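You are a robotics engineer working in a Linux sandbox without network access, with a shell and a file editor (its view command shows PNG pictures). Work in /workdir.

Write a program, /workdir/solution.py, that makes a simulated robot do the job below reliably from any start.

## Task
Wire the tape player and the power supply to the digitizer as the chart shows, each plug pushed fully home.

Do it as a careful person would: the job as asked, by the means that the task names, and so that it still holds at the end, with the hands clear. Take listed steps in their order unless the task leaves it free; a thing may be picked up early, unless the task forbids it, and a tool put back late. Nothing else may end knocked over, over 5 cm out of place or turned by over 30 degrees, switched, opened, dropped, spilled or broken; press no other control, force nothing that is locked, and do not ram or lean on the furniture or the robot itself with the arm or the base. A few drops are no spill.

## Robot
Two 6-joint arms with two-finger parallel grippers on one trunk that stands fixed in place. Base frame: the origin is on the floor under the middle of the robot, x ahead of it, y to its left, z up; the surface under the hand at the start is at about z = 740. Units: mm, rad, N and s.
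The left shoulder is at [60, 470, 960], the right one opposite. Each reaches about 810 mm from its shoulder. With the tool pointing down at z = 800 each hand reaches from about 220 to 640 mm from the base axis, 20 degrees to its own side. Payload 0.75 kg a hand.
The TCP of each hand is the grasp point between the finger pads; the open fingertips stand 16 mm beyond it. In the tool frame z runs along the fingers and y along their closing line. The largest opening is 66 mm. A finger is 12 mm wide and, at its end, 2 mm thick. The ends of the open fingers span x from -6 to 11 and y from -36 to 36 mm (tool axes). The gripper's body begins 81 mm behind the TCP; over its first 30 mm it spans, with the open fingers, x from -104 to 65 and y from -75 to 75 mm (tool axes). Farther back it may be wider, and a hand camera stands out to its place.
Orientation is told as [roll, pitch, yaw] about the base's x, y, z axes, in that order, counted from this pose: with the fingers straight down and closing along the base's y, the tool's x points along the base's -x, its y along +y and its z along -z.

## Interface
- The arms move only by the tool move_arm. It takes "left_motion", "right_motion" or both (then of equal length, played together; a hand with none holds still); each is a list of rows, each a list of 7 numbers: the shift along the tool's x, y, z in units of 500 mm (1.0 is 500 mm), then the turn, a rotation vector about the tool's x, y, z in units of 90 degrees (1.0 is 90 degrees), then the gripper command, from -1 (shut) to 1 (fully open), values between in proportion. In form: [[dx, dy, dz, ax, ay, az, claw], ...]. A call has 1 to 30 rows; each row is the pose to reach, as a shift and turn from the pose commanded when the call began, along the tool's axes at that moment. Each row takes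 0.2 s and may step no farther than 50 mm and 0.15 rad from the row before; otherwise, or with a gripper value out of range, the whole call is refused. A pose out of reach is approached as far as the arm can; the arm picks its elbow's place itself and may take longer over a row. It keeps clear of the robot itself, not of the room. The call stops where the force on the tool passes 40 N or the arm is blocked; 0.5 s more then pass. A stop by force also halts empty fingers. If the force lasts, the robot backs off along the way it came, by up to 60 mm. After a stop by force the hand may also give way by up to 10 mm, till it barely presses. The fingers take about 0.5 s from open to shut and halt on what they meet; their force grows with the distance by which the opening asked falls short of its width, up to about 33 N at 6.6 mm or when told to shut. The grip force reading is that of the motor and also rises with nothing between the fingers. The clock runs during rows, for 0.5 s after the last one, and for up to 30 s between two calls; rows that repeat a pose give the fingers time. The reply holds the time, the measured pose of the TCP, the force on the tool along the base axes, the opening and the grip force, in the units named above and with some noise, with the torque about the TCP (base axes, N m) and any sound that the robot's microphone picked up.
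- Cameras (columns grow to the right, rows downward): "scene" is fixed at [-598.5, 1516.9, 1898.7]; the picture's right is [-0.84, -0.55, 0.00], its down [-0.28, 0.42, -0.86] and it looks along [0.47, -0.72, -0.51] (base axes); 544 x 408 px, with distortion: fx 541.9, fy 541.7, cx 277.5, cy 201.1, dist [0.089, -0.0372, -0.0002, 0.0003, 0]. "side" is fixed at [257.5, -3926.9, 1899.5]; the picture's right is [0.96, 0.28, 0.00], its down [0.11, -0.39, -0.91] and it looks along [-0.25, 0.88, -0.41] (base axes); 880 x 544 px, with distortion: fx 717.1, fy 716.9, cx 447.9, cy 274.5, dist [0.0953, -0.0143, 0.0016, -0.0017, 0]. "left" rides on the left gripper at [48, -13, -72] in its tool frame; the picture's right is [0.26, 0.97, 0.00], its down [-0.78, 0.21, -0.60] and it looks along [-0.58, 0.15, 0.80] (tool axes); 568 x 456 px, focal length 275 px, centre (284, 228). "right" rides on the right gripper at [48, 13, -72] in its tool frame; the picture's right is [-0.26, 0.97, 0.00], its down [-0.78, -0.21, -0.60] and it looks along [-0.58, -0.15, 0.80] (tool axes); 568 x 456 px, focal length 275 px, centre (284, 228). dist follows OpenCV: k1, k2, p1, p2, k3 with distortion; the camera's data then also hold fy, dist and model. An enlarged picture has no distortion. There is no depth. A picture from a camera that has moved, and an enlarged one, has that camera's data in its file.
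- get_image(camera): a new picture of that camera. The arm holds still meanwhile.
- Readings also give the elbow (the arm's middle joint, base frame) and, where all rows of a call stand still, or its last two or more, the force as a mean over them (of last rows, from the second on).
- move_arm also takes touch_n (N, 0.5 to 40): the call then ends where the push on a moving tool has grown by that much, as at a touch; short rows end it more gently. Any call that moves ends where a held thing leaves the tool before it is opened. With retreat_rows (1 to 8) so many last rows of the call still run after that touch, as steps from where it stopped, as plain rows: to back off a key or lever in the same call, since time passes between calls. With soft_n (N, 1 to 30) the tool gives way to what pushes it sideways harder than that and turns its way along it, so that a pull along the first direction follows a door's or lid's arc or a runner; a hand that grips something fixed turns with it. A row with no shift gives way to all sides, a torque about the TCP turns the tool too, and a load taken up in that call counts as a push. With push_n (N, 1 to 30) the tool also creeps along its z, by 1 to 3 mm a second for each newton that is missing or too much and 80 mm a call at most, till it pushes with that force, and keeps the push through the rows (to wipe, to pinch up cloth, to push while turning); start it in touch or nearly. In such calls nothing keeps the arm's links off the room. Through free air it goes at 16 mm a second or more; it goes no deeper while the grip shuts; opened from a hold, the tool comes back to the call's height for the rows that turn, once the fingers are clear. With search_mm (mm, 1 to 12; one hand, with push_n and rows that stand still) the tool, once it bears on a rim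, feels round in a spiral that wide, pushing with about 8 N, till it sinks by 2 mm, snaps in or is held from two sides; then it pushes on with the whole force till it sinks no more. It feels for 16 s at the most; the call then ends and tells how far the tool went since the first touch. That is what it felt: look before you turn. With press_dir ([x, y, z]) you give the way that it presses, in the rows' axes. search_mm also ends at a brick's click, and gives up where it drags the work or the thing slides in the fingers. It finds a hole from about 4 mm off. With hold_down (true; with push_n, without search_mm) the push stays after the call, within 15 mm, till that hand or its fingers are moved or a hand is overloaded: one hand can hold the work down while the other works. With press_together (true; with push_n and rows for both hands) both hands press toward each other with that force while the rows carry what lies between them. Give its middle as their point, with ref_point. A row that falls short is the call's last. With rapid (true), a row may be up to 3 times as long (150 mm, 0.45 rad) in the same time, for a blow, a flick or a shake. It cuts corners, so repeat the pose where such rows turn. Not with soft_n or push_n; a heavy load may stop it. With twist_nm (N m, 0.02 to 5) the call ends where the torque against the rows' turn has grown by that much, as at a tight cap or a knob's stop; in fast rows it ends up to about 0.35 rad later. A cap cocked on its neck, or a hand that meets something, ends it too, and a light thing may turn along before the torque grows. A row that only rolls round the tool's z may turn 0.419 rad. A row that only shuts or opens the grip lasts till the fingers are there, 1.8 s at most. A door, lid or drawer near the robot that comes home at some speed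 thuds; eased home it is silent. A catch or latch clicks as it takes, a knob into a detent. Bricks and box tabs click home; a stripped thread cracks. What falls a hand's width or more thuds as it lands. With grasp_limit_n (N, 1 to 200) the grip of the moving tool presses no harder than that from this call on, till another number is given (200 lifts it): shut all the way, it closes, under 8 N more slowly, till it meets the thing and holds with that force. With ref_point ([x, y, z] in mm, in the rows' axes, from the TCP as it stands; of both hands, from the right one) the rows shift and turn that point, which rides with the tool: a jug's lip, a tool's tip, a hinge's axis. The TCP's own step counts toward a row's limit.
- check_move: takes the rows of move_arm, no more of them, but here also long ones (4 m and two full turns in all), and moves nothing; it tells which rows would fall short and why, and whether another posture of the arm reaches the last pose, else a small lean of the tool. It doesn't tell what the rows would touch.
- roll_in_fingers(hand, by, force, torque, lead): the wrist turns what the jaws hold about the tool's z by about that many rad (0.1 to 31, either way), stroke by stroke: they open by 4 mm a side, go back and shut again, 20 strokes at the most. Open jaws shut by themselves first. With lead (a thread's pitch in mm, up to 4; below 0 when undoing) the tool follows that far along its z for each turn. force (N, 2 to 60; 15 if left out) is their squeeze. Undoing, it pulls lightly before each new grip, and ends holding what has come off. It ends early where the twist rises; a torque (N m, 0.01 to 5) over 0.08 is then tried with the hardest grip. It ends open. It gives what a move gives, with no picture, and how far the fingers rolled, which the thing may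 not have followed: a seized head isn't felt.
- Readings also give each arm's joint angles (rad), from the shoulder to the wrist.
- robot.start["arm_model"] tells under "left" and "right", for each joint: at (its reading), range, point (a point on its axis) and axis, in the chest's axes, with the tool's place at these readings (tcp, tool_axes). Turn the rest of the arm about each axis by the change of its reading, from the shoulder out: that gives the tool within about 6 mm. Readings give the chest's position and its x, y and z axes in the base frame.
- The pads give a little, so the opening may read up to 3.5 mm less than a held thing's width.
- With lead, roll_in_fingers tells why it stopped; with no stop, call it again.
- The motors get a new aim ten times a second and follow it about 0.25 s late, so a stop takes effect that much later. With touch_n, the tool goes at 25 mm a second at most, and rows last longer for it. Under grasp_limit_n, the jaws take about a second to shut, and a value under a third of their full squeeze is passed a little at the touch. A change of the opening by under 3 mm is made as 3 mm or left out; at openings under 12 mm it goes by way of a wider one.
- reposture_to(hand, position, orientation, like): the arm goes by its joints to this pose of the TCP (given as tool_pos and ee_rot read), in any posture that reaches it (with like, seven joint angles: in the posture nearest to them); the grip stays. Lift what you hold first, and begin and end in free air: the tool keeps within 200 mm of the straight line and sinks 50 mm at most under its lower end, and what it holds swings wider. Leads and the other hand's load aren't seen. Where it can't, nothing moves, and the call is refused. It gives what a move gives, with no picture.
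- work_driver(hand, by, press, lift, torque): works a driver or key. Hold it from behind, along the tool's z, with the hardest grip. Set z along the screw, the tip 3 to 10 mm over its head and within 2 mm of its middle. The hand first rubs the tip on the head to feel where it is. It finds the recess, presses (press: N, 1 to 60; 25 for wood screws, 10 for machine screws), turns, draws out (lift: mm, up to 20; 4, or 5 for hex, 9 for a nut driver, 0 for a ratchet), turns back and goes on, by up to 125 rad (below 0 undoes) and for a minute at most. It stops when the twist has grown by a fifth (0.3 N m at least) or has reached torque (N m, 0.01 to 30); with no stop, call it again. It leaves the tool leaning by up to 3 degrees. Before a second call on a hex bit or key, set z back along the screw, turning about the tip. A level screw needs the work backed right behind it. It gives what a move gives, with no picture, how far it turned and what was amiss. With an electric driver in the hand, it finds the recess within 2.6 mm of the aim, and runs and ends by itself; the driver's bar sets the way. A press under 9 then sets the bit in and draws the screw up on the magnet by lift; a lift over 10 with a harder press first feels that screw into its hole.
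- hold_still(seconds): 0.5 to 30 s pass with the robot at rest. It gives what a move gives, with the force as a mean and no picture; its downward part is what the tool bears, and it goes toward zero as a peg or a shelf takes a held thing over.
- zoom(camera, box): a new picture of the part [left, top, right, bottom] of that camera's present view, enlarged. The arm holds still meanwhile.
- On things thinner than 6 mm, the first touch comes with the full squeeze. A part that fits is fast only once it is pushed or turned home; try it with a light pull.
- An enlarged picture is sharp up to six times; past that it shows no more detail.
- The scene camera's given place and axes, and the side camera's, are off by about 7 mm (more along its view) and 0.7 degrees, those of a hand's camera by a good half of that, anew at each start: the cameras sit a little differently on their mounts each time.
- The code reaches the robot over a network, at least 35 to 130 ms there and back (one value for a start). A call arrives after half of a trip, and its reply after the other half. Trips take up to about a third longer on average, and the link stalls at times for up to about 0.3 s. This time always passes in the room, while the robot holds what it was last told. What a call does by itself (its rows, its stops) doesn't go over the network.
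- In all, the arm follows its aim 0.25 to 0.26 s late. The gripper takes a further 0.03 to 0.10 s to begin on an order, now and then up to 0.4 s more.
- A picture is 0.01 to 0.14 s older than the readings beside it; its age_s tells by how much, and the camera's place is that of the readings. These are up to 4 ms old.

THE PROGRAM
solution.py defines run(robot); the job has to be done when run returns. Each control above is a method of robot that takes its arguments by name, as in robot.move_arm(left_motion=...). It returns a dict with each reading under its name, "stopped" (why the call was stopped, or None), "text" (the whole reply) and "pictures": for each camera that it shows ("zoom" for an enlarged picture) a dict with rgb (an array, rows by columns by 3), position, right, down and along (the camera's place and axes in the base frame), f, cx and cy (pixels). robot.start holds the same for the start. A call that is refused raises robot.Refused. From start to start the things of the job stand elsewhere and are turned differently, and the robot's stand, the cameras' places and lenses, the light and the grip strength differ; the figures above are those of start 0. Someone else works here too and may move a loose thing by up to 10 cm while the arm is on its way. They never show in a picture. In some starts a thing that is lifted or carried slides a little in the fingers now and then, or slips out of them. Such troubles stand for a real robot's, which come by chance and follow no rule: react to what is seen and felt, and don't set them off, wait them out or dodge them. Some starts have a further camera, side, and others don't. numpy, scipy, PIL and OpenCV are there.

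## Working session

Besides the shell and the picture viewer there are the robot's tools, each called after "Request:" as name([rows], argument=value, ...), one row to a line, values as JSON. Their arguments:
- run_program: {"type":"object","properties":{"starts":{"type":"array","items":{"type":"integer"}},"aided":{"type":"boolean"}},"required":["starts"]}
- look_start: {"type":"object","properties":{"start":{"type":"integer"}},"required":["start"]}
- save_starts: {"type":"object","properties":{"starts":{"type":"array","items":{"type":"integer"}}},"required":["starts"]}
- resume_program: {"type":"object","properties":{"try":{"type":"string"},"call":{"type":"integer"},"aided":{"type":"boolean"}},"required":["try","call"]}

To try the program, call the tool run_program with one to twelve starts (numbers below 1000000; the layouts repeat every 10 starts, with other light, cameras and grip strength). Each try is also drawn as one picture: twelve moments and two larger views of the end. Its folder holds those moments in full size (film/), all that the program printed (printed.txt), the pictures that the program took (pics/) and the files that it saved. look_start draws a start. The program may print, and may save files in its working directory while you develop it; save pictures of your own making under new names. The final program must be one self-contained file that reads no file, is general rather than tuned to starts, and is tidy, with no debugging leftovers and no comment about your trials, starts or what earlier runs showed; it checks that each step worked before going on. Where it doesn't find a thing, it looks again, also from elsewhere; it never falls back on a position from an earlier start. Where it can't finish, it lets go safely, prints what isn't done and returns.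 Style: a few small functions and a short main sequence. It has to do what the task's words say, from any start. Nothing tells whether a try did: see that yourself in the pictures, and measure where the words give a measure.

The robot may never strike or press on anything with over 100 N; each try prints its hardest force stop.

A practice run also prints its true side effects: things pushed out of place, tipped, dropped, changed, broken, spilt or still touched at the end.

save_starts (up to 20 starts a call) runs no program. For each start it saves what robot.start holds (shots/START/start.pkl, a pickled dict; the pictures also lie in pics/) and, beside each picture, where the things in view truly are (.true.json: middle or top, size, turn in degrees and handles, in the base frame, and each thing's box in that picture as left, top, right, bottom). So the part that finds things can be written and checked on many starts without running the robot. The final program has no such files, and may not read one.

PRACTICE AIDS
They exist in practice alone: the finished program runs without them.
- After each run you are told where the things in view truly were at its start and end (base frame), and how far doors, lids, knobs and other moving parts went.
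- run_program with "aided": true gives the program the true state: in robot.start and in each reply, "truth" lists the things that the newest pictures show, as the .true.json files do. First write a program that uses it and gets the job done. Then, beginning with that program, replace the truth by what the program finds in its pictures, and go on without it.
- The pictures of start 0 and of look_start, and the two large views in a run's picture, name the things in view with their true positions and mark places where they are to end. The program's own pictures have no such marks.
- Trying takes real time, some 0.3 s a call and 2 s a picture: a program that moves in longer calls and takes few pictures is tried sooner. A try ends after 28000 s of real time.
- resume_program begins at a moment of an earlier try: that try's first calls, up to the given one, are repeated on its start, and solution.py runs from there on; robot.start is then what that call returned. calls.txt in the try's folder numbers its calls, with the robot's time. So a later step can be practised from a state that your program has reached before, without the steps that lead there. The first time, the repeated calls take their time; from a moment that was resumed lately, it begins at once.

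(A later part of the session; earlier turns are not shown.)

```bash
cd /workdir && cat src/f_cell.py src/g_survey.py dev/hook.py
```

```text
# ---------------------------------------------------------------- the work place

# Points of the gripper in the tool frame: its rail, the two housings and the wrist; then a finger.
GRIPPER = np.vstack([block((-18, 20), (-75, 75), (-93, -70), 20), block((-104, -55), (-24, 24), (-133, -102), 20),
                     block((38, 65), (-26, 26), (-90, -66), 20), block((-33, 33), (-33, 33), (-200, -93), 40)])
FINGER_RIBS = np.array([[(-2, 2, 16), (8.3, 2, 16), (3, 2, 16)], [(-18, 9, -30), (15, 9, -30), (0, 25, -30)],
                        [(-23, 16, -45), (21, 16, -45), (0, 32, -45)], [(-23, 26, -70), (21, 26, -70), (0, 32, -70)]])
FINGER_POINTS = np.vstack([np.linspace(a, b, n).reshape(-1, 3) for a, b, n in zip(FINGER_RIBS, FINGER_RIBS[1:], (12, 4, 4))])
LOWER_VIEW = unit(np.array([0., -.4, 1.]))
LOWER_HALVES = [(0, 0, 310, 248), (258, 0, 568, 248)]
TUCKED = (-.35, 1.9, 0, 1.3)
TRAVEL_HEIGHT, LINK_RADIUS = 140., 45.


def limbs(arm, q, opening):
    """Points on an arm's fingers, on its gripper and along the middle of its links."""
    T, joints, _ = arm.chain(q)
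    fingers = np.vstack([(FINGER_POINTS + (0, opening / 2, 0)) * (1, side, 1) for side in (-1, 1)])
    links = np.vstack([np.linspace(joints[1], joints[2], 6)[2:], np.linspace(joints[2], joints[4], 7)[1:]])
    return carry(T, fingers), carry(T, GRIPPER), links


def apart(these, those):
    """The least gap between the limbs of two arms."""
    radii = (0, 0, LINK_RADIUS)
    return min(cdist(a, b).min() - r - s for a, r in zip(these, radii) for b, s in zip(those, radii))


def rest_posture(arm):
    return arm.solve(hand((270, 470 * np.sign(arm.shoulder[1]), 1080), 0))


class Cell:
    """The robot and what it knows of the things before it."""

    def __init__(self, robot):
        self.robot, self.table = robot, TABLE
        self.arms = [Arm(robot, "left"), Arm(robot, "right")]
        self.boxes = self.player, self.digitizer, self.supply = make_boxes()
        self.plugs, self.cables, self.tried_grips, self.tried_pulls, self.doubts = [], {}, [], [], []
        self.rng = np.random.default_rng(0)
        self.places = block((200, 900), (-660, 660), (TABLE, TABLE), 20)
        self.interest, self.clutter = np.zeros(len(self.places)), np.zeros(len(self.places))

    def loose(self, colour):
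        return [plug for plug in self.plugs if plug.colour == colour]

    def open_boxes(self, colour):
        return [box for box in self.boxes if colour in box.jacks and colour not in box.filled]

    def next_box(self, colour):
        """Where a lead goes next: to the digitizer first, for the finished leads will hang over those ends."""
        return min(self.open_boxes(colour), key=lambda box: box is not self.digitizer)

    def open_jacks(self):
        return [(box, colour) for box in self.boxes for colour in box.jacks if colour not in box.filled]

    def filled_jacks(self):
        return [(box, colour) for box in self.boxes for colour in box.jacks if colour in box.filled]

    def gaps(self, points):
        """How far these points are from the boxes, the chart behind them and the robot's plank."""
        gaps = [np.hypot(*np.maximum(points[:, [0, 2]] - (PLANK_FRONT, PLANK_TOP), 0).T)]
        gaps += [box.distance(points) for box in self.boxes if box.frame is not None]
        if self.digitizer.frame is not None:
            x, y, z = carry(inv(self.digitizer.frame), points).T
            gaps.append(np.max([165 + .25 * z - x, z - 300, y - 220], axis=0))
        return np.min(gaps, axis=0)

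    def room(self, arm, q, opening=OPENING):
        """The least gap between the arm and anything that it must not touch."""
        fingers, body, links = limbs(arm, q, opening)
        return min(self.gaps(np.vstack([fingers, body])).min(), self.gaps(links).min() - LINK_RADIUS,
                   body[:, 2].min() - self.table - 4, links[:, 2].min() - self.table - LINK_RADIUS)

    def strain(self, arm, q, opening=OPENING, gap=2.):
        """How awkward a posture is: 0 when it is easy, infinite when it is out of the question."""
        if q is None:
            return np.inf
        inside = min(np.minimum(a - arm.limits[:, 0], arm.limits[:, 1] - a).min() for a in (q, q - arm.offset))
        margins = np.array([q[2] - .5, q[4] - .35, inside - .02, self.room(arm, q, opening) - gap])
        return np.inf if margins.min() < 0 else 2 * (np.maximum(1 - margins / (.6, .5, .15, 12), 0) ** 2).sum()

    def above(self, arm, q, height):
        """The posture with the tool raised to this height over the table, drawn in if need be."""
        T = arm.tool_at(q)
        rise, inward = max(0, self.table + height - T[2, 3]), unit((arm.shoulder - T[:3, 3]) * (1, 1, 0))
        for share in (0, .2, .4, .8):
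            up = arm.solve(pose(rise * (UP + share * inward)) @ T, q)
            if up is not None and up[2] > min(q[2], .7) - .05:
                return up
        return q

    def travel(self, arm, q):
        """Go to these joint angles over the things on the table, drawing the arm in if need be."""
        a, b = (self.above(arm, end, TRAVEL_HEIGHT) for end in (arm.joints(), q))
        rooms = [self.room(arm, between) for between in np.linspace(a, b, 10)]
        way = [a, b, q]
        if min(rooms) < min(15, rooms[0] - 2, rooms[-1] - 2):
            way[1:1] = [np.r_[end[0], TUCKED, end[5]] if arm.opening else self.above(arm, end, 210) for end in (a, b)]
        arm.follow(way, stride=40 if arm.opening else 30)
        if arm.astray or np.abs(arm.joints() - q).max() > .06:
            note("RESYNC", (arm.joints() - q) * 1000)
            arm.reposture(q)
        if np.abs(arm.joints() - q).max() > .12:
            raise Trouble(f"the {arm.side} arm did not get through")

    def park(self, arm):
        rest, arm.opening = rest_posture(arm), OPENING
        if np.abs(arm.joints() - rest).max() > .1:
            self.travel(arm, rest)
            arm.reposture(rest)

    def other(self, arm):
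        return self.arms[arm is self.arms[0]]

    def use(self, arm):
        self.park(self.other(arm))
        return arm

    def face(self, point, distance, yaw, pitch, arms=None):
        """Bring a hand's camera to look at a point, as nearly in this way as is easy; gives the arm."""
        options = []
        for arm, turn, lean in itertools.product(arms or self.arms, (0, -25, 25, -55, 55, -90, 90), (0, 15, 30)):
            T = aimed(arm, point, distance, yaw + turn * DEG, pitch + lean * DEG)
            q = arm.solve(raised(T, max(0, self.table + 115 - T[2, 3])))
            cost = self.strain(arm, q, gap=15) + abs(turn) / 30 + lean / 15
            if cost < np.inf:
                options.append((cost + np.linalg.norm(arm.tool()[:3, 3] - point) / 600, arm, q))
        if not options:
            raise OutOfReach("no arm can look there")
        _, arm, q = min(options, key=lambda option: option[0])
        arm.opening = OPENING
        self.travel(self.use(arm), q)
        return arm


def aimed(arm, point, distance, yaw, pitch, roll=0.):
    """The tool pose from which the camera has a point in the part of its view below the fingers."""
    T = hand((0, 0, 0), yaw, pitch, roll)
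    return pose(point - carry(T @ arm.mount, distance * LOWER_VIEW)) @ T


# ---------------------------------------------------------------- finding the boxes

def spot_boxes(cell):
    """First, rough frames of the tape player and the digitizer."""
    wanted = [cell.player, cell.digitizer]
    for side, pitch, yaw in itertools.product((1, -1), (28, 12), (-20, -50, 10, 40)):
        arm = cell.use(cell.arms[side < 0])
        cell.travel(arm, arm.solve(hand((290, 70 * side, 1030), yaw * DEG, pitch * DEG)))
        for part in LOWER_HALVES + [(142, 60, 426, 288)]:
            for box, fit in spot_by_jacks(arm.look(part), wanted, cell.table).items():
                box.frame = upright(fit.pose(), cell.table)
        if all(box.frame is not None for box in wanted):
            return
    raise Trouble("the tape player and the digitizer were not both found")


def calibration_poses(cell, arm, count):
    """Poses that look at the jacks in such different postures that they tell most about the arm."""
    rng, options = cell.rng, []
    for box in [cell.player, cell.digitizer] * 150:
        middle = box.jack("white")[:3, 3]
        yaw = heading(box.frame[:3, 0]) + rng.uniform(-70, 70) * DEG
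        T = aimed(arm, middle, rng.uniform(200, 330), yaw, rng.uniform(0, 55) * DEG, rng.uniform(-35, 35) * DEG)
        faces = -unit(carry(inv(box.jack("white")), (T @ arm.mount)[:3, 3]))[0] > .55
        q = arm.solve(T) if faces and T[2, 3] > cell.table + 140 else None
        if cell.strain(arm, q, gap=35) < 2.5:
            to_jack = inv(box.jack("white")) @ T
            J = np.hstack([adjoint(to_jack) @ arm.chain(q)[2], adjoint(to_jack @ arm.mount), np.eye(6)[:, [0, 1, 5]]])
            options.append((q, J / spread(.6, .2)[:, None]))
    info, chosen = np.diag(np.r_[ARM_PLAY, 20, 20, .1] ** -2), []
    while options and len(chosen) < count:
        q, J = options.pop(np.argmax([np.linalg.slogdet(info + J.T @ J)[1] for _, J in options]))
        info += J.T @ J
        chosen.append(q)
    return sorted(chosen, key=lambda q: q[5])


def calibrate_arms(cell):
    """Learn each arm's joint offsets and camera mount from its views of the two larger boxes."""
    wanted, views = [cell.player, cell.digitizer], []
    for arm in cell.arms:
        cell.use(arm)
        for q in calibration_poses(cell, arm, 8):
            cell.travel(arm, q)
            views += [arm.look(), arm.look((142, 0, 426, 228))]
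    sightings = [item for view in views for item in spot_by_jacks(view, wanted, cell.table).items()]
    cell.table, misses = calibrate(cell.arms, sightings, cell.table)
    fits = [(box, Fit(view, box.outline, box.frame, spread(3, 1), 4)) for view in views for box in wanted]
    sightings = [(box, fit) for box, fit in fits if fit.count > 50 and fit.quality > .6]
    cell.table, misses = calibrate(cell.arms, sightings, cell.table)
    note("calibration", len(sightings), np.median(misses), misses.max(), cell.table)


def locate(cell, box):
    """Find a box at or near its last frame, from one side after another."""
    last = box.frame
    for aside, turn in ((0, 0), (-90, 20), (90, -20), (-180, -15), (180, 15)):
        box.frame = last @ pose((0, aside, 0))
        point, yaw = carry(box.frame, np.array([0, 0, JACK_HEIGHT])), heading(last[:3, 0]) + turn * DEG
        if box.find_in(cell.face(point, 280, yaw, 25 * DEG).look_at(point, 1.3)):
            return
    box.frame = last
    raise Trouble(f"the {box.name} was not found")


# ---------------------------------------------------------------- finding the plugs

def nearness(points, others, width):
    """From 1 down to 0 as points and others lie farther apart on the table."""
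    offsets = np.reshape(points, (-1, 1, 3)) - np.reshape(others, (1, -1, 3))
    return np.exp(-(offsets[..., :2] ** 2).sum(axis=2) / width ** 2)


def wonder_about(cell, places, width):
    """Mark the table round these places as worth a look."""
    outside = cell.gaps(cell.places + 40 * UP) > 10
    cell.interest = np.maximum(cell.interest, nearness(cell.places, places, width).max(axis=1) * outside)


def wonder_about_all(cell):
    ends = [carry(box.frame, np.array([-130, y, 0])) for box, y in ((cell.player, 200), (cell.supply, 0))]
    wonder_about(cell, np.linspace(*ends, 20), 160)


def forget(cell, plugs):
    for plug in plugs:
        cell.plugs.remove(plug)
        wonder_about(cell, plug.middle(), 90)


def observe(cell, view):
    """Bring what is known of the loose plugs and the cables up to date with a view."""
    plan = Plan(view, cell.table, cell.boxes)
    cell.interest[plan.sees(cell.places, 22)] *= .1
    seen = plan.sees(cell.places, 8)
    cell.clutter[seen] = plan.at(plan.clutter > .7, cell.places[:, None] + patch(*[range(-9, 10, 3)] * 2))[seen]
    for colour in plan.colours:
        known, wanted = cell.loose(colour), len(cell.open_boxes(colour))
        found = plan.plugs(colour, known)[:wanted]
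        if found: note("saw", colour, [(p.middle()[:2].round(), round(heading(p.frame[:3, 0]) / DEG), "crowded" * int(p.crowded) + "covered" * int(p.covered)) for p in found])
        cell.plugs = [plug for plug in cell.plugs if plug not in known
                      or all(np.linalg.norm(plug.middle() - new.middle()) > 30 for new in found)]
        forget(cell, [plug for plug in cell.loose(colour) if plan.sees(plug.middle()[None], 28)[0]])
        forget(cell, cell.loose(colour)[::-1][wanted - len(found):])
        cell.plugs += found
        unseen = [frame for frame in cell.cables.get(colour, []) if not plan.sees(frame[None, :3, 3], 12)[0]]
        cell.cables[colour] = unseen + plan.cables(colour, found)


def look_over(cell, point):
    yaw = heading(cell.digitizer.frame[:3, 0]) + cell.rng.uniform(-20, 20) * DEG
    with contextlib.suppress(OutOfReach):
        arm = cell.face(point, 270, yaw, -8 * DEG)
        for part in LOWER_HALVES:
            observe(cell, arm.look(part))


def survey(cell):
    """Look at the table where it is most worth it, till every loose plug is known or all has been seen."""
    while len(cell.plugs) < len(cell.open_jacks()):
        worth = nearness(cell.places[::3], cell.places, 80) @ cell.interest ** 2
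        if worth.max() < 2:
            return
        point = cell.places[::3][worth.argmax()]
        cell.interest *= 1 - .3 * nearness(cell.places, point, 120)[:, 0]
        look_over(cell, point)


def look_closely(cell, arm, frame):
    """Look at the place of a grip just before taking it."""
    point = carry(frame, MIDDLE)
    observe(cell, cell.face(point, 205, heading(frame[:3, 0]), 8 * DEG, [arm]).look_at(point, 2))


def gap_at(cell, box, colour, arms=None):
    """How far the plug in a jack stands out from home, as seen from above; None if there is none."""
    for turn in (0, 30, -30):
        point = box.jack(colour)[:3, 3]
        view = cell.face(point, 200, heading(box.frame[:3, 0]) + turn * DEG, 12 * DEG, arms).look_at(point, 2)
        clear = view.clear
        jack = box.fit_jack(view.hide(box.plug_bodies()), colour, box.jack(colour), spread((3, 3, 1), (.3, .3, 1.5)))
        if jack.quality < .7:
            note("gap: box unclear", jack.count, jack.quality, fit=jack)
            locate(cell, box)
            continue
        box.place_by_jack(colour, jack.pose())
        guesses = [jack.pose(), jack.pose() @ pose((-5, 0, 0), (0, -4 * DEG, 0))]
        fits = [Plug(colour, None, pin_shows=False).fit_in(view, guess, spread((2, .4, .4), (1, 2, 2)), clear) for guess in guesses]
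        fit = max(fits, key=lambda fit: fit.quality)
        note("gap", box.name, colour, jack.count, jack.quality, fit.count, fit.quality, twist(inv(jack.pose()) @ fit.pose()) / spread(1, 1), fit=fit)
        if fit.quality > .5:
            return -(inv(jack.pose()) @ fit.pose())[0, 3]
    return None


# ======== development hooks
import pickle as _pickle, traceback as _tb, zlib as _zlib, time as _time
np.set_printoptions(precision=1, suppress=True, linewidth=220, legacy="1.25")
_LOG, _FITS, _NOTES, _CELLS = [], [], [], []


def note(*a, fit=None, quiet=False):
    def f(x):
        if isinstance(x, (float, np.floating)): return round(float(x), 2)
        if isinstance(x, (list, tuple)): return type(x)(f(y) for y in x)
        return x
    if fit is not None and fit.count: _FITS.append((len(_LOG) - 1, fit.relative, fit.points, fit.good))
    if not quiet: _NOTES.append(" ".join([f"[{len(_LOG) - 1}]"] + [(x if isinstance(x, str) else " ".join(str(f(x)).replace("array", "").split())) for x in a]))


class _Late(BaseException):
    pass


class _Spy:
    def __init__(self, robot):
        self._r, self.start, self.Refused = robot, robot.start, robot.Refused
        _LOG.append(("start", {}, robot.start))

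    def __getattr__(self, name):
        def call(**k):
            o = getattr(self._r, name)(**k)
            c = _CELLS[-1] if _CELLS else None
            kept = dict(o, pictures={n: dict(p, rgb=cv2.imencode(".jpg", p["rgb"][..., ::-1], [cv2.IMWRITE_JPEG_QUALITY, 97, cv2.IMWRITE_JPEG_SAMPLING_FACTOR, cv2.IMWRITE_JPEG_SAMPLING_FACTOR_444])[1]) for n, p in (o.get("pictures") or {}).items()})
            _LOG.append((name, k, kept, c and dict(arms=[(a.offset.copy(), a.mount.copy(), a.aim.copy()) for a in c.arms], sag=[a.sag.copy() for a in c.arms], table=c.table, stand=c.arms[0].stand.copy(), boxes=[None if b.frame is None else b.frame.copy() for b in c.boxes], filled=[set(b.filled) for b in c.boxes], plugs=[(p.colour, p.frame, (p.crowded, p.covered)) for p in c.plugs])))
            if o.get("stopped"): note("!!", name, o.get("stopped"))
            if o.get("heard"): note("heard", o.get("heard"))
            if o.get("clock", 0) > globals().get("_LIMIT", 1600): raise _Late()
            return o
        return call


_cell_init = Cell.__init__
def _init(self, robot):
    _cell_init(self, robot); _CELLS.append(self)
Cell.__init__ = _init
_run = run


def run(robot):
    try:
        _run(_Spy(robot))
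    except _Late:
        print("cut short")
    except Exception:
        _NOTES.append(_tb.format_exc()); raise
    finally:
        _pickle.dump(_LOG, open("log.pkl", "wb")); _pickle.dump(_FITS, open("fits.pkl", "wb"))
        open("notes.txt", "w").write("\n".join(_NOTES) + f"\ncpu {_time.process_time():.0f} s, {sum(e[0] in ('zoom', 'get_image') for e in _LOG)} pictures\n")
```

```bash
cd /workdir && cat src/c_boxes.py; cat dev/st2.py dev/show.sh dev/nn.py dev/boxes.py; ls runs | tail -30
```

```text
# ---------------------------------------------------------------- the boxes

TABLE, JACK_HEIGHT, JACK_RADIUS, PLUG_RADIUS, FEET = 740., 45., 9.2, 6.5, 4.6


def segment(a, b, normals, slack, spacing=6.):
    """Rows of point, direction, the normals of the faces on both sides, and slack."""
    a, b = np.array(a, float), np.array(b, float)
    n = max(2, int(np.linalg.norm(b - a) / spacing))
    return [np.r_[a + (b - a) * (i + .5) / n, unit(b - a), normals[0], normals[1], slack] for i in range(n)]


def block(xs, ys, zs, spacing=np.inf):
    """Points that fill a cuboid, or only its corners."""
    spans = (np.unique(np.linspace(a, b, int((b - a) / spacing) + 2)) for a, b in (xs, ys, zs))
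    return np.array(list(itertools.product(*spans)))


class Box:
    """A device. Its frame lies on the table under the middle of its front, x pointing into it."""

    def __init__(self, name, size, jacks, panel=None):
        self.name, self.jacks, self.frame, self.filled = name, jacks, None, set()
        self.width, self.depth, self.height = size
        self.light = self.width < 300
        front, top, left = (-1, 0, 0), (0, 0, 1), (0, 1, 0)
        x0, x1, y, z = .9, self.depth - .9, self.width / 2 - .7, self.height - .9
        rows = segment((x0, -y, z), (x0, y, z), (front, top), .7, 4)
        rows += segment((x1, -y, z), (x1, y, z), (top, top), .7)
        rows += segment((x0, -y, FEET), (x0, y, FEET), (front, front), 1., 6)
        for s in (-1, 1):
            side = np.multiply(left, s)
            rows += segment((x0, s * y, z), (x1, s * y, z), (side, top), .7)
            rows += segment((x0, s * y, FEET), (x0, s * y, z), (side, front), .7, 4)
        if panel:
            normal, corners = panel
            for a, b in zip(corners, np.roll(corners, 1, axis=0)):
                rows += segment(a + .08 * (b - a), b - .08 * (b - a), (normal, normal), .2, 5)
        for y, a in itertools.product(jacks.values(), np.arange(32) * np.pi / 16):
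            rim = (-.15, y + JACK_RADIUS * np.cos(a), JACK_HEIGHT + JACK_RADIUS * np.sin(a))
            rows.append(np.r_[rim, 0, -np.sin(a), np.cos(a), front, front, .12])
        self.edges = np.array(rows)
        self.paint = (("red", block((0, 0), np.add((-4, 4), jacks["red"]), (41, 49))) if "red" in jacks
                      else ("blue", block((10, 130), (-45, 45), (self.height,) * 2, 50)))

    def outline(self, eye):
        rays = unit(eye - self.edges[:, :3])
        facing = np.maximum((rays * self.edges[:, 6:9]).sum(axis=1), (rays * self.edges[:, 9:12]).sum(axis=1))
        edges = self.edges[facing > .15]
        return edges[:, :3], edges[:, 3:6], edges[:, 12]

    def jack(self, colour):
        return self.frame @ pose((0, self.jacks[colour], JACK_HEIGHT))

    def fit_jack(self, view, colour, guess, play):
        """The fit of the whole box, told as the pose of one jack."""
        origin = np.array([0, self.jacks[colour], JACK_HEIGHT])

        def outline(eye):
            points, tangents, slack = self.outline(eye + origin)
            return points - origin, tangents, slack
        return Fit(view, outline, guess, play, view.f / 45)

    def place_by_jack(self, colour, jack):
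        self.frame = upright(jack @ pose((0, -self.jacks[colour], -JACK_HEIGHT)), self.frame[2, 3])

    def body(self, margin=0.):
        half = self.width / 2 + margin
        return carry(self.frame, block((-margin, self.depth + margin), (-half, half), (0, self.height + margin)))

    def plug_bodies(self, but=None):
        return [carry(self.jack(colour), block((-42, 0), (-7, 7), (-8, 7))) for colour in self.filled - {but}]

    def distance(self, points):
        """How far these points are outside the box and the plugs in it."""
        local, half = carry(inv(self.frame), points), np.array([self.depth, self.width, self.height]) / 2
        beyond = np.abs(local - half * (1, 0, 1)) - half
        gaps = [np.linalg.norm(np.maximum(beyond, 0), axis=-1) + np.minimum(beyond.max(axis=-1), 0)]
        for colour in self.filled:
            y = self.jacks[colour]
            nearest = np.clip(local, (-40, y, JACK_HEIGHT), (0, y, JACK_HEIGHT))
            gaps.append(np.linalg.norm(local - nearest, axis=-1) - PLUG_RADIUS)
        return np.min(gaps, axis=0)

    def painted(self, view, frame, shifts=np.zeros((1, 3))):
        """How much of the box's own colour shows where it should, for each shift of a frame."""
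        paint = np.float32(tints(view.rgb)[self.paint[0]] > .1) - .4 * view.clear
        return sample(paint, view.project(carry(frame, self.paint[1])[:, None] + shifts)).mean(axis=0)

    def likely_frames(self, view):
        """The frames that suit a view best, up to 12 cm and 40 degrees from the present one."""
        dx, dy = (cv2.Sobel(view.lab, cv2.CV_32F, *order) / 4 for order in ((1, 0), (0, 1)))
        steep = np.array([np.linalg.norm(dx * np.cos(a) + dy * np.sin(a), axis=2) for a in np.arange(8) * np.pi / 8])
        sharp, grow = np.float32((steep > 3) & (steep > .95 * steep.max(axis=0))), np.ones((int(view.f / 40) | 1,) * 2)
        edges = [(cv2.dilate(image, grow) - .4) * view.clear for image in sharp]
        shifts, found = block((-120, 120), (-120, 120), (0, 0), 6), []
        for turn in np.arange(-39, 40, 3) * DEG:
            frame = self.frame @ pose(turn=UP * turn)
            points, tangents, _ = (rows[::3] for rows in self.outline(carry(inv(frame), view.camera()[:3, 3])))
            along = view.project(carry(frame, points + tangents)) - view.project(carry(frame, points))
            bins = np.round(heading(along.T) * 8 / np.pi + 4).astype(int) % 8
            pixels = view.project(carry(frame, points)[:, None] + shifts)
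            scores = 15 * self.painted(view, frame, shifts)
            scores += sum(sample(edges[k], pixels[bins == k]).sum(axis=0) for k in set(bins))
            found.append((scores.max(), pose(shifts[scores.argmax()]) @ frame))
        return [frame for _, frame in sorted(found, key=lambda item: -item[0])[:6]]

    def find_in(self, view):
        """Set the frame by a view, also if the box has been moved. False if it isn't seen."""
        fits = [Fit(view, self.outline, frame, spread((6, 6, 1), (.3, .3, 3)), view.f / 40)
                for frame in [self.frame] + self.likely_frames(view)]
        fit = max(fits, key=lambda fit: fit.count * fit.quality ** 2)
        note("find", self.name, fit.count, fit.quality, self.painted(view, fit.pose())[0], twist(inv(self.frame) @ fit.pose()) / spread(1, 1), fit=fit)
        stayed = np.linalg.norm((fit.pose() - self.frame)[:3, 3]) < 4
        if fit.count < (30 if stayed else 70) or fit.quality < .6 or self.painted(view, fit.pose())[0] < -.15:
            return False
        self.frame = upright(fit.pose(), self.frame[2, 3])
        return True


def make_boxes():
    label = np.array([(0, y, z) for y, z in ((50, 25), (151, 25), (151, 65), (50, 65))])
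    display = np.array([(x, y, 75) for x, y in ((73.4, -48), (126.5, -48), (126.5, 48), (73.4, 48))])
    return (Box("tape player", (360, 250, 90), {"red": -30, "white": -75, "yellow": -120}, ((-1, 0, 0), label)),
            Box("digitizer", (240, 140, 75), {"yellow": 75, "white": 30, "red": -15, "black": -80}, (UP, display)),
            Box("power supply", (110, 140, 75), {"black": 0}))


def find_discs(view, colour, z):
    """Places of the round patches of this colour that have the size of a jack."""
    mask = (cv2.GaussianBlur(tints(view.rgb)[colour], (0, 0), .7) > .17).astype(np.uint8)
    for contour in cv2.findContours(mask, cv2.RETR_EXTERNAL, cv2.CHAIN_APPROX_NONE)[0]:
        if len(contour) < 14:
            continue
        centre, axes, _ = cv2.fitEllipse(contour)
        place = view.on_level(np.array(centre), z)
        expected = 2 * JACK_RADIUS * view.f / carry(inv(view.camera()), place)[2]
        if .55 < max(axes) / expected < 1.6 and cv2.contourArea(contour) > .7 * axes[0] * axes[1]:
            yield place


def spot_by_jacks(view, boxes, table):
    """Fits of the boxes whose red and yellow jacks show in a view; needs no calibration."""
    fits, eye = {}, view.camera()[:3, 3]
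    reds, yellows = (list(find_discs(view, colour, table + JACK_HEIGHT)) for colour in ("red", "yellow"))
    for red, yellow, box in itertools.product(reds, yellows, boxes):
        span = box.jacks["red"] - box.jacks["yellow"]
        scale = abs(span) / np.linalg.norm(red - yellow)
        middle, yaw = eye + scale * ((red + yellow) / 2 - eye), heading((red - yellow) / span) - np.pi / 2
        if not .8 < scale < 1.25 or np.cos(yaw - heading(middle - eye)) < .3:
            continue
        to_frame = pose((0, -box.jacks["white"], -JACK_HEIGHT))
        for swing in np.array([0, -4, 4, -8, 8]) * DEG:
            axis = unit(np.cross(middle - eye, red - yellow))
            guess = pose(middle, axis * swing) @ level((0, 0, 0), yaw) @ to_frame
            fit = Fit(view, box.outline, guess, spread(15, 5), view.f / 35)
            if fit.quality > .55 and fit.count > max(70, fits[box].count if box in fits else 0):
                fits[box] = fit
    return fits


def calibrate(arms, sightings, table):
    """Adjust the arms' calibration, the boxes' frames and the table's height to all sightings."""
    boxes, pivot = list({box: 0 for box, _ in sightings}), pose((400, 0, TABLE))
    play = np.r_[np.tile(ARM_PLAY, 2), 10, .5 * DEG, .5 * DEG, np.tile([300, 300, 3], len(boxes))]
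    whiteners = [fit.whitener(spread(.4, .1)) for _, fit in sightings]
    for tolerance in (1e3, 100, 30, 10, 5, 4, 4, 4, 4):
        state = [np.r_[arm.offset, twist(inv(arm.given_mount) @ arm.mount)] for arm in arms]
        state = np.r_[np.ravel(state), table - TABLE, twist(arms[0].stand)[3:5], np.zeros(3 * len(boxes))]
        H, g, misses = np.diag(play ** -2), -state / play ** 2, []
        for (box, fit), W in zip(sightings, whiteners):
            arm, J = fit.view.arm, np.zeros((6, len(play)))
            a, b = 12 * arms.index(arm), 27 + 3 * boxes.index(box)
            J[:, a:a + 6] = adjoint(inv(arm.mount @ fit.relative)) @ arm.chain(fit.view.q + arm.offset)[2]
            J[:, a + 6:a + 12] = adjoint(inv(fit.relative))
            J[:, 25:27] = adjoint(inv(fit.pose()) @ pivot)[:, 3:5]
            J[2, 24] = J[0, b] = J[1, b + 1] = J[5, b + 2] = -1
            error, J = W @ twist(inv(fit.pose()) @ box.frame), W @ J
            weight = 1 / (1 + error @ error / tolerance ** 2)
            H, g = H + weight * J.T @ J, g + weight * J.T @ error
            misses.append(np.linalg.norm(error))
        step = np.linalg.solve(H, g)
        table += step[24]
        for arm, part in zip(arms, step[:24].reshape(2, 12)):
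            arm.offset, arm.mount = arm.offset + part[:6], moved(arm.mount, part[6:])
            arm.stand = pivot @ pose(turn=(*step[25:27], 0)) @ inv(pivot) @ arm.stand
        for box, (x, y, yaw) in zip(boxes, step[27:].reshape(-1, 3)):
            box.frame = box.frame @ level((x, y, table - box.frame[2, 3]), yaw)
    return table, np.array(misses)


def upright(T, z):
    return level((T[0, 3], T[1, 3], z), heading(T[:3, 0]))
"st2.py RUNPREFIX: per stroke: final force, steps, shove, result"
import sys,re,glob
num=lambda s:[float(x) for x in re.findall(r'-?\d+\.?\d*(?:e-?\d+)?',s)]
for d in sorted(glob.glob(f'runs/{sys.argv[1]}_*')):
    T=open(d+'/notes.txt').read(); out=d[-2:]+':'
    for m in re.finditer(r'\[(\d+)\] (JOB|AGAIN|push|TROUBLE|steady|!!)(.*(?:\n   .*)*)',T):
        k,r=m[2],m[3]
        if k in('JOB','AGAIN'): out+=f" |{m[1]}{k[0]} {r.split()[0][0]}{'t' if 'tape' in r else 's' if 'supply' in r else 'd'}{'L' if 'left' in r else 'R'}"
        elif k=='steady': out+=' H'
        elif k=='push':
            L=r.split('\n'); b=[num(l.split('box')[1])[0] for l in L if 'box' in l]
            out+=f" {'+' if 'True' in L[0] else '-'}F{num(L[0])[0]:.0f}n{len(L)-1}s{b[-1] if b else 0:.0f}"
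        else: out+=' !'+r[:28].strip() if k=='TROUBLE' else ''
    print(out)
show () 
{ 
    python3 - "$@" <<'EOF'
import sys,re
T=open(f'/workdir/runs/{sys.argv[1]}/notes.txt').read()
P=re.findall(r'\[\d+\] push.*(?:\n   .*)*',T)
for k in sys.argv[2:]: print(re.sub(r' +',' ',P[int(k)]))
EOF

}
"compact notes: nn.py RUNDIR [from [to]]"
import sys,re
L=open(sys.argv[1]+'/notes.txt').read().split('\n'); a=int(sys.argv[2]) if len(sys.argv)>2 else 0; b=int(sys.argv[3]) if len(sys.argv)>3 else 1e9
out=[];cur=''
for l in L:
    m=re.match(r'\[(\d+)\] (\S+)(.*)',l)
    if not m: out.append(cur); cur=l[:150]; continue
    i,k,r=int(m[1]),m[2],m[3]
    if not a<=i<=b or k in('saw','STEP'): continue
    num=lambda s:[float(x) for x in re.findall(r'-?\d+\.?\d*(?:e-?\d+)?',s)]
    if k=='tip':
        v=num(r); cur+=f' {v[0]:.1f}'+(f'({v[1]:.0f},{v[2]:.0f})' if max(abs(v[1]),abs(v[2]))>1.3 and v[0]>-6 else '')+(f'<{v[5]:.0f}>' if abs(v[5])>1.6 else '')
    elif k=='push': v=num(r); cur+=f' p{v[0]:.0f}'+(f'd{v[1]:.0f}' if v[1] else '')+f':{v[2]:.1f}'+(f'({v[3]:.0f},{v[4]:.0f})' if max(abs(v[3]),abs(v[4]))>2 else '')
    elif k=='heard': cur+=r.upper()
    elif k=='back': v=num(r); cur+=f' back{v[0]:.0f}@{v[1]:.0f}'
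    elif k=='held': v=num(r); cur+=f' h{v[2]:.1f}'
    elif k=='steady': v=num(r); cur+=f' STEADY{r.split()[0][0]}({v[0]:.0f},{v[1]:.0f},{v[2]:.0f};F{v[5]:.0f})'
    elif k=='roll': cur+=f' roll{num(r)[0]:.0f}'
    elif k=='find':
        v=num(r); cur+=' find'+(f'({v[0]:.0f},{v[1]},{v[2]},d={v[3]:.0f},{v[4]:.0f})' if v[1]<.7 or max(abs(v[3]),abs(v[4]))>3 else '')
    elif k=='gap': v=num(r); cur+=f' gap[{r.split()[0][:3]} {re.search("red|white|yellow|black",r)[0][0]}]{-v[4]:.1f}'+(f'q{v[3]}' if v[3]<.7 else '')
    elif k in('JOB','PULL','calibration','TRIAL'): out.append(cur); cur=f'[{i}] {k} '+re.sub(r'(\d)\.\d*',r'\1',r.replace('746.7','')).strip()
    else: cur+=f' |[{i}] {k}{r[:70]}|'
out.append(cur); print('\n'.join(o for o in out if o))
"boxes.py RUNDIRS : true moves of the boxes by call (aided runs)"
import sys,pickle,numpy as np
for D in sys.argv[1:]:
    log=pickle.load(open(D+'/log.pkl','rb')); last={}; first={}; out=[]
    for i,e in enumerate(log):
        for t in e[2].get('truth') or []:
            n=t['name']
            if n in('digitizer','tape player','power supply','wiring chart'):
                s=np.r_[t['centre'][:2],t['yaw']]; first.setdefault(n,s)
                if n in last and np.abs(s-last[n][0]).max()>2.5: out.append(f"{n[:3]}[{last[n][1]}-{i}]{(s-last[n][0]).astype(int).tolist()}".replace(' ',''))
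                if n not in last or np.abs(s-last[n][0]).max()>2.5: last[n]=[s,i]
                last[n][1]=i
    print(D[5:],' '.join(out),'| net',{n[:3]:(last[n][0]-first[n]).astype(int).tolist() for n in last if np.abs(last[n][0]-first[n]).max()})
034_start26
034_start27
034_start28
034_start29
035_start28
036_start28
037_start30
037_start31
037_start32
037_start33
037_start34
037_start35
037_start36
037_start37
037_start38
037_start39
037_start48
037_start57
038_start28
038_start30
038_start31
038_start32
038_start33
038_start34
038_start35
038_start36
038_start37
038_start38
038_start39
038_start48
```

```bash
cd /workdir && python3 dev/st2.py 038; source dev/show.sh; grep -n "" runs/038_start28/notes.txt | sed -n '/\[357\]/,$p' | cut -c1-200 | head -120
```

```text
28: |116J ydR -F9n17s16 -F7n14s20 |208A ydR +F12n28s14 |289J bdR !the black plug does not lie |293J wdR +F13n17s1 |353J bdR !the black plug does not lie |357J rdR
30: |88J ydL -F9n29s17 +F9n32s9 |221J wdR +F10n21s6 |294J bdR !the black plug does not lie |298J rdR +F12n15s0 |419J bdR
31: |99J ydR +F12n19s3 |159J bdR -F8n22s16 +F10n31s12 |280J wdR +F14n25s5 |348J rdR +F13n16s0 |406J bsR +F12n16s0 |454J ytL
32: |117J ydR -F8n29s21 -F5n27s16 |242A ydR -F6n28s17 -F9n27s17 |349A ydR -F11n29s16 -F3n25s16 |448A ydR -F8n33s16
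33: |109J ydL !the yellow plug does not li |114J bdL +F15n17s4 |173J wdL !the fingers shut to 0.0 mm |236J ydL -F12n32s15 -F12n32s15 |385A ydR
34: |96J bdR !the black plug did not go i |131J bdR -F7n22s16 -F7n16s17 |268J rdR +F13n26s10 |364J ydL
35: |111J ydL !the fingers shut to 0.0 mm |140J wdL +F12n10s0 |199J rdR +F13n16s0 |275J bdR !the fingers did not get dow |297J ydL !the yellow plug does not li
36: |84J ydR +F11n21s3 |153J wdR +F15n23s-0 |220J bdR !the fingers did not get dow |241J rdR +F14n13s-1 |298J bdR +F11n11s1 |347J bsR +F4n25s14 |412J wtL !the white plug does not lie |419J ytL
37: |122J bdR +F11n15s4 |203J wdR +F11n16s1 |270J rdR +F16n29s0 |350J ydL +F12n15s-0 |404J bsR
38: |94J ydR +F10n22s6 |157J bdR -F8n25s15 -F7n34s16 |288A bdR +F8n17s10 |325J wdR +F11n23s8 |402J rdR +F9n18s3 |466J bsR
39: |98J ydL -F12n39s17 -F8n33s15 |251A ydL -F11n42s16 -F7n28s15 |390A ydL -F7n22s16 !the yellow plug did not go |449J bdR -F6n11s19 -F9n25s16 |544A bdR -F6n22s16
48: |91J bdR +F10n15s2 |154J ydR -F8n42s17 -F6n22s15 |295A ydR -F8n30s16 -F6n39s17 |419A ydR +F10n35s15 |482J wdR
187:[357] saw black [(([510., -25.]), 48, 'crowdedcovered')]
188:[357] saw yellow [(([574., 28.]), 45, '')]
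189:[357] TROUBLE the black plug does not lie as it did
190:[357] STEP wire 14.18
191:[357] JOB red [ 211.2 -216.3 746.1] right 16.0 digitizer
192:[360] saw red [(([ 210., -215.]), -134, '')]
193:[360] pick 32.01 -20.0 0.0
194:[370] descended 3.87 [ 1.6 -1.3 2.5]
195:[376] find digitizer 173 0.89 0.02 [ 0.8 0.4 0. -0.1 -0.2 -0.2]
196:[376] roll 0.0
197:[379] tip [-14.2 -0.4 -2.7] 31 1.0 [-0.4 -0.6 -0.2 -0. ]
198:[384] tip [-4.5 0.6 -0.1] 27 0.84 [0.8 0.7 0.1 0. ]
199:[386] tip [ 1.8 -0.5 0.3] 28 0.93 [-0.8 -0.7 -0.1 0. ]
200:[388] tip [ 4.9 -0.1 -0.2] 28 0.85 [0.7 0.8 0. 0. ]
201:[391] tip [ 8.2 0.1 -0.3] 38 0.9 [-0.3 0.1 0.3 -0.2]
202:[394] tip [ 9.2 0.1 -0.2] 39 0.93 [-0.2 -0.8 -0.5 -0. ]
203:[400] tip [10.3 0.1 -0.1] 43 0.96 [ 0.7 0. -0.1 0.1]
204:[403] tip [10.7 -0. -0.3] 45 0.94 [3.3 1. 0.5 0.4]
205:[409] laying down [ 355.6 -128.1 746.1] -64.28
206:cpu 73 s, 148 pictures
```

```bash
cd /workdir && diff tmp/src_034/h_plan.py src/h_plan.py; sed -n '/^class Insertion/,$p' tmp/src_034/i_act.py
```

```text
11c11
< GRIPPED, FINGERTIP, HOVER = np.array([-17., 0, 0]), np.array([0, 0, 16.]), 8.
---
> FINGERTIP, HOVER = np.array([0, 0, 16.]), 8.
40c40
< def best_way(cell, arm, options, goal=None):
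---
> def best_way(cell, arm, options, goal=None, gap=2.):
46c46
<             ways.append(Way(cost + cell.strain(arm, q, opening) + swing(arm, q, goal), q, opening, held, roll))
---
>             ways.append(Way(cost + cell.strain(arm, q, opening, gap) + swing(arm, q, goal), q, opening, held, roll))
63c63
< def way_to_insert(cell, arm, box, colour, held):
---
> def way_to_insert(cell, arm, box, colour, held, gap=2.):
65c65,66
<     return best_way(cell, arm, [(2 * abs(roll), box.jack(colour), roll, held, RELEASE_OPENING) for roll in JACK_ROLLS])
---
>     options = [(2 * abs(roll), box.jack(colour), roll, held, RELEASE_OPENING) for roll in JACK_ROLLS]
>     return best_way(cell, arm, options, gap=gap)
86c87,89
<         if (all(apart(busy, limbs(helper, between, 0)) > 40 for between in way)
---
>         fingers, body, _ = limbs(helper, down, 0)
>         if (min(cell.player.distance(fingers).min(), cell.gaps(body).min()) > HOVER + 6
>                 and all(apart(busy, limbs(helper, between, 0)) > 40 for between in way)
104c107
<     def hinders(box, colour):
---
>     def rooms(box, colour):
105a109,112
>         return np.array([max(cell.room(arm, way.q, way.opening) for (arm, _), way in other.items()) for other in others])
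> 
>     def hinders(box, colour):
>         before = rooms(box, colour)
107c114
<         rooms = [max(cell.room(arm, way.q, way.opening) for (arm, _), way in other.items()) for other in others]
---
>         after = rooms(box, colour)
109c116
<         return min(rooms, default=np.inf) < 2
---
>         return (after < np.minimum(before - .5, 6)).any()
class Insertion:
    """A held plug on its way into a jack. Its depth is that of the pin's tip behind the box's front."""

    def __init__(self, arm, plug, held, box, roll):
        self.arm, self.plug, self.held, self.box, self.roll = arm, plug, held, box, roll
        self.jack, self.point = box.jack(plug.colour), np.array([plug.pin, 0, 0])
        self.inside = plug.colour in box.filled

    def tip(self):
        """The depth, and how far the tip is to the left of the hole and over it."""
        return carry(inv(self.jack) @ self.arm.tool() @ self.held, self.point)

    def tool_for(self, depth, aim=(0, 0)):
        return rolled(self.jack @ pose((depth - self.plug.pin, *aim)), self.roll) @ inv(self.held)

    def look(self):
        """Find the plug and the jack anew in one close view; False if either is unclear.

        With the pin inside, the box is also sought where the plug may have pushed it to.
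        """
        arm, plug = self.arm, self.plug
        view = arm.look_at((arm.tool() @ self.held)[:3, 3], 1.9)
        held = measure(view, plug, self.held, spread((.7, .3, .5), (.2, 1, .5)))
        if held is None:
            return False
        view.hide([carry(view.tool() @ held, plug.hull())] + self.box.plug_bodies(but=plug.colour))
        pushed = [level(carry(view.tool() @ held, np.array([gap, 0, 0])), heading(self.jack[:3, 0])) for gap in (3.5, 0)]
        fits = [self.box.fit_jack(view, plug.colour, guess, spread((2, 1.5, .7), (.2, .2, 1.2)))
                for guess in [self.jack] + pushed * self.inside]
        fit = max(fits, key=lambda fit: fit.count * fit.quality)
        note("tip", carry(inv(fit.pose()) @ view.tool() @ held, self.point), fit.count, fit.quality, (twist(inv(self.jack) @ fit.pose()) / spread(1, 1))[[0, 1, 2, 5]], fit=fit)
        if fit.quality < .5:
            return False
        self.box.shoved += self.inside * (inv(self.jack) @ fit.pose())[0, 3]
        self.held, self.jack = held, fit.pose()
        self.inside = bool(self.tip()[0] > ENTERED and (self.inside or np.linalg.norm(self.tip()[1:]) < 2))
        self.box.place_by_jack(plug.colour, self.jack)
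        return True

    def push(self, shift, forces):
        """Shift the plug along the jack's axes, pushing it in and leaning on it with these forces, a row each."""
        axes, pin = self.jack[:3, :3], carry(self.held, np.array([3, 0, 0]))
        parts = np.clip(np.arange(len(forces)) / 2 - .5, .001, 1)
        self.arm.send([self.arm.lead(axes @ shift * part, axes @ (push, 0, -lean), pin)
                       for part, (push, lean) in zip(parts, forces)])

    def line_up(self, aim):
        """Bring the tip to just before the hole, with the plug along the jack's axis."""
        for attempt in range(7):
            if self.look():
                depth, *offset = self.tip()
                askew = np.linalg.norm((inv(self.jack) @ self.arm.tool() @ self.held)[1:3, 0]) / DEG
                if -5.5 < depth < -1.3 and np.linalg.norm(np.subtract(offset, aim)) < 1.2 and askew < 1 + attempt / 3:
                    return True
                self.arm.settle(self.tool_for(-3.3, aim), carry(self.held, self.point * [[1], [-2]]), .7, 4)
        return False

    def feed(self, aim=(0, 0)):
        """Steer the tip off the rim and slide the pin in as far as it goes lightly. True if it is in."""
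        for firmer in range(5):
            depth, *offset = self.tip()
            if self.inside and depth > max(4.5, self.plug.pin - 7) or np.linalg.norm(offset) > 3:
                break
            forward, push = (4 - depth, 2) if depth < -RIM else (1.2, 2 + firmer) if depth < RIM else (2.5, 5 + firmer)
            self.push((forward, *np.subtract(aim, offset) * (not self.inside)), [(0, 0)] * 2 + [(push, 0)] * 3)
            if not self.look():
                break
        return self.inside

    def enter(self):
        """Set the pin into the hole; where it stays on the rim, try a little beside."""
        for aim in AIMS:
            if not self.line_up(aim):
                return False
            if self.feed(aim):
                return True
            self.arm.glide(self.tool_for(-6, aim), stride=4)
        return False

    def draw_out(self):
        """Draw a plug that is not home out of the jack, lifting a little. True if it came."""
        for pull in (4, 9):
            self.push((-self.tip()[0] / 2 - 3, 0, 0), [(0, -1)] + [(-pull, -2)] * 3 + [(0, 0)] * 2)
            if self.look() and not self.inside:
                return True
        return False

    def go_home(self, lean):
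        """Push in strokes till the plug is heard to snap or seen to be home.

        Leaning on the plug keeps a light box from sliding, but too much of it jams the pin.
        """
        push, heard = LEANING_PUSH if lean else FIRM_PUSH, len(self.arm.heard)
        for _ in range(5):
            shoved, rising = self.box.shoved, [(2, 0), (4, lean / 2), (7, lean), (4 + push / 2, lean)]
            self.push((2, 0, -.8 * bool(lean)), rising + [(push, lean)] * 2 + [(6, lean / 2), (4, 0), (4, 0)])
            note("push", push, lean, self.tip()[0], self.tip()[1:])
            seen = self.look()
            if "snap" in self.arm.heard[heard:] or seen and self.tip()[0] > self.plug.pin - 1:
                return True
            if not seen or self.box.shoved > MOST_SHOVE or lean and not (self.draw_out() and self.enter()):
                break
            if self.box.shoved > shoved + 3:
                lean = min(lean + 1.5, 3.5)
            else:
                push, lean = min(push + 3, MOST_PUSH), .6 * lean
        return False


@contextlib.contextmanager
def steadied(helper, over, down):
    """Press a box onto the table with a hand's shut fingertips; gives whether they bear on it."""
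    top = carry(helper.tool_at(down), FINGERTIP)[2] - HOVER
    try:
        helper.opening = 0
        helper.follow([over])
        helper.glide(helper.tool_at(down))
        for shift, force in ((HOVER + 2, 2), (1, HOLDING_FORCE)):
            helper.send([helper.lead(-shift * UP * part, -force * UP * part, FINGERTIP) for part in (.01, .4, .8, 1, 1)])
        note("steady", helper.side, carry(helper.tool(), FINGERTIP) - carry(helper.tool_at(down), FINGERTIP) + HOVER * UP, helper.read("force"))
        yield abs(carry(helper.tool(), FINGERTIP)[2] - top) < 7
    finally:
        helper.glide(helper.tool_at(over))
        helper.follow([rest_posture(helper)])
        helper.opening = OPENING


def push_home(cell, insertion, may_swap):
    """Push a plug home whose pin is in the jack, with the other hand holding a light box if it can.

    If the box could be held only with the hands swapped, and that is allowed, the plug is just lodged.
    """
    arm, box, colour = insertion.arm, insertion.box, insertion.plug.colour
    if not box.light:
        return insertion.go_home(0)
    steady = way_to_steady(cell, arm, arm.joints(), box, colour)
    if steady:
        with steadied(cell.other(arm), *steady) as firm:
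            return insertion.go_home(0 if firm else LEAN)
    swapped = may_swap and grips_in_jack(cell, box, colour).get(cell.other(arm))
    if swapped and way_to_steady(cell, cell.other(arm), swapped.q, box, colour):
        note("swap")
        insertion.push((1, 0, 0), [(4, 0)] + [(8, 0)] * 3)
        return False
    return insertion.go_home(LEAN)


def plug_in(cell, insertion, may_swap):
    """Push the held plug home and let go of it. One that stays outside the jack is drawn back."""
    arm, box, colour, home = insertion.arm, insertion.box, insertion.plug.colour, False
    try:
        if insertion.look() and insertion.feed() if insertion.inside else insertion.enter():
            home = push_home(cell, insertion, may_swap)
    finally:
        cell.doubts = [jack for jack in cell.doubts if jack != (box, colour)]
        if insertion.inside:
            box.filled.add(colour)
            cell.doubts += [(box, colour)] * (not home)
            let_go(arm)
        else:
            box.filled.discard(colour)
            arm.glide(pose(-20 * box.frame[:3, 0]) @ arm.tool(), stride=5)
    if not insertion.inside:
        raise Trouble(f"the {colour} plug did not go into the {box.name}")


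@contextlib.contextmanager
def carrying(cell, arm, colour, held):
    """Lay the plug down afterwards if it is still in the hand."""
    try:
        yield
    finally:
        if not arm.opening:
            wonder_about(cell, arm.tool()[:3, 3], 150)
            if arm.read("grip_width") > 1:
                lay_down(cell, arm, colour, held)


def approach(cell, arm, plug, held, box):
    """Carry the held plug to over its jack and find both anew. Gives the way to insert it."""
    last = None
    for _ in range(5):
        way, jack = way_to_insert(cell, arm, box, plug.colour, held), box.jack(plug.colour)
        if not way:
            raise Trouble(f"the {plug.colour} plug can't go into the {box.name} as it is held")
        if last is not None and np.linalg.norm((jack - last)[:3, 3]) < 15:
            return way
        last, over = jack, arm.solve(pose(-50 * jack[:3, 0]) @ arm.tool_at(way.q), way.q)
        cell.travel(arm, cell.above(arm, way.q if over is None else over, TRAVEL_HEIGHT))
        held = look_in_hand(arm, plug, held)
        if not box.find_in(arm.look_at(jack[:3, 3], 1.2).hide([carry(arm.tool() @ held, plug.hull())])):
            break
    raise Lost(box)


def wire(cell, plug, arm, pitch, goal):
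    """Take a plug to its jack or, with no goal, to a place from which it can go there."""
    note("JOB", plug.colour, plug.middle(), arm.side, pitch / DEG, goal is not None and cell.next_box(plug.colour).name)
    box, held = cell.next_box(plug.colour), pick(cell, arm, plug, pitch, goal)
    with carrying(cell, arm, plug.colour, held):
        if goal is not None:
            way = approach(cell, arm, plug, look_in_hand(arm, plug, held), box)
            note("roll", way.roll / DEG)
            insertion = Insertion(arm, plug, way.held, box, way.roll)
            arm.glide(pose(25 * UP - 12 * box.frame[:3, 0]) @ insertion.tool_for(-12), stride=25)
            arm.glide(insertion.tool_for(-12))
            plug_in(cell, insertion, may_swap=True)


def push_again(cell, box, colour):
    """Grip a plug that stands out of its jack, with an arm that the other can help, and push it home."""
    grips = grips_in_jack(cell, box, colour)
    if not grips:
        raise OutOfReach(f"the {colour} plug in the {box.name} is out of reach")
    unhelped = {arm: box.light and not way_to_steady(cell, arm, way.q, box, colour) for arm, way in grips.items()}
    arm = min(grips, key=lambda arm: (unhelped[arm], grips[arm].cost))
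    note("AGAIN", colour, box.name, arm.side)
    gap, way = gap_at(cell, box, colour, [arm]), grips[arm]
    if gap is None:
        raise Trouble(f"the {colour} plug was not seen in the {box.name}")
    plug = Plug(colour, rolled(box.jack(colour), way.roll) @ pose((-gap, 0, 0)))
    grasp(cell, arm, arm.posture(plug.frame @ inv(way.held), way.q), PICK_OPENING)
    insertion = Insertion(arm, plug, look_in_hand(arm, plug, way.held), box, way.roll)
    with carrying(cell, arm, colour, way.held):
        plug_in(cell, insertion, may_swap=False)


def check_seat(cell, box, colour):
    """Look at a plug in a jack; one that stands out is pushed again, one that is gone is sought anew."""
    gap = gap_at(cell, box, colour)
    if gap is not None and gap > HOME_GAP:
        return push_again(cell, box, colour)
    cell.doubts.remove((box, colour))
    if gap is None:
        box.filled.remove(colour)
        wonder_about(cell, box.jack(colour)[:3, 3], 200)
```

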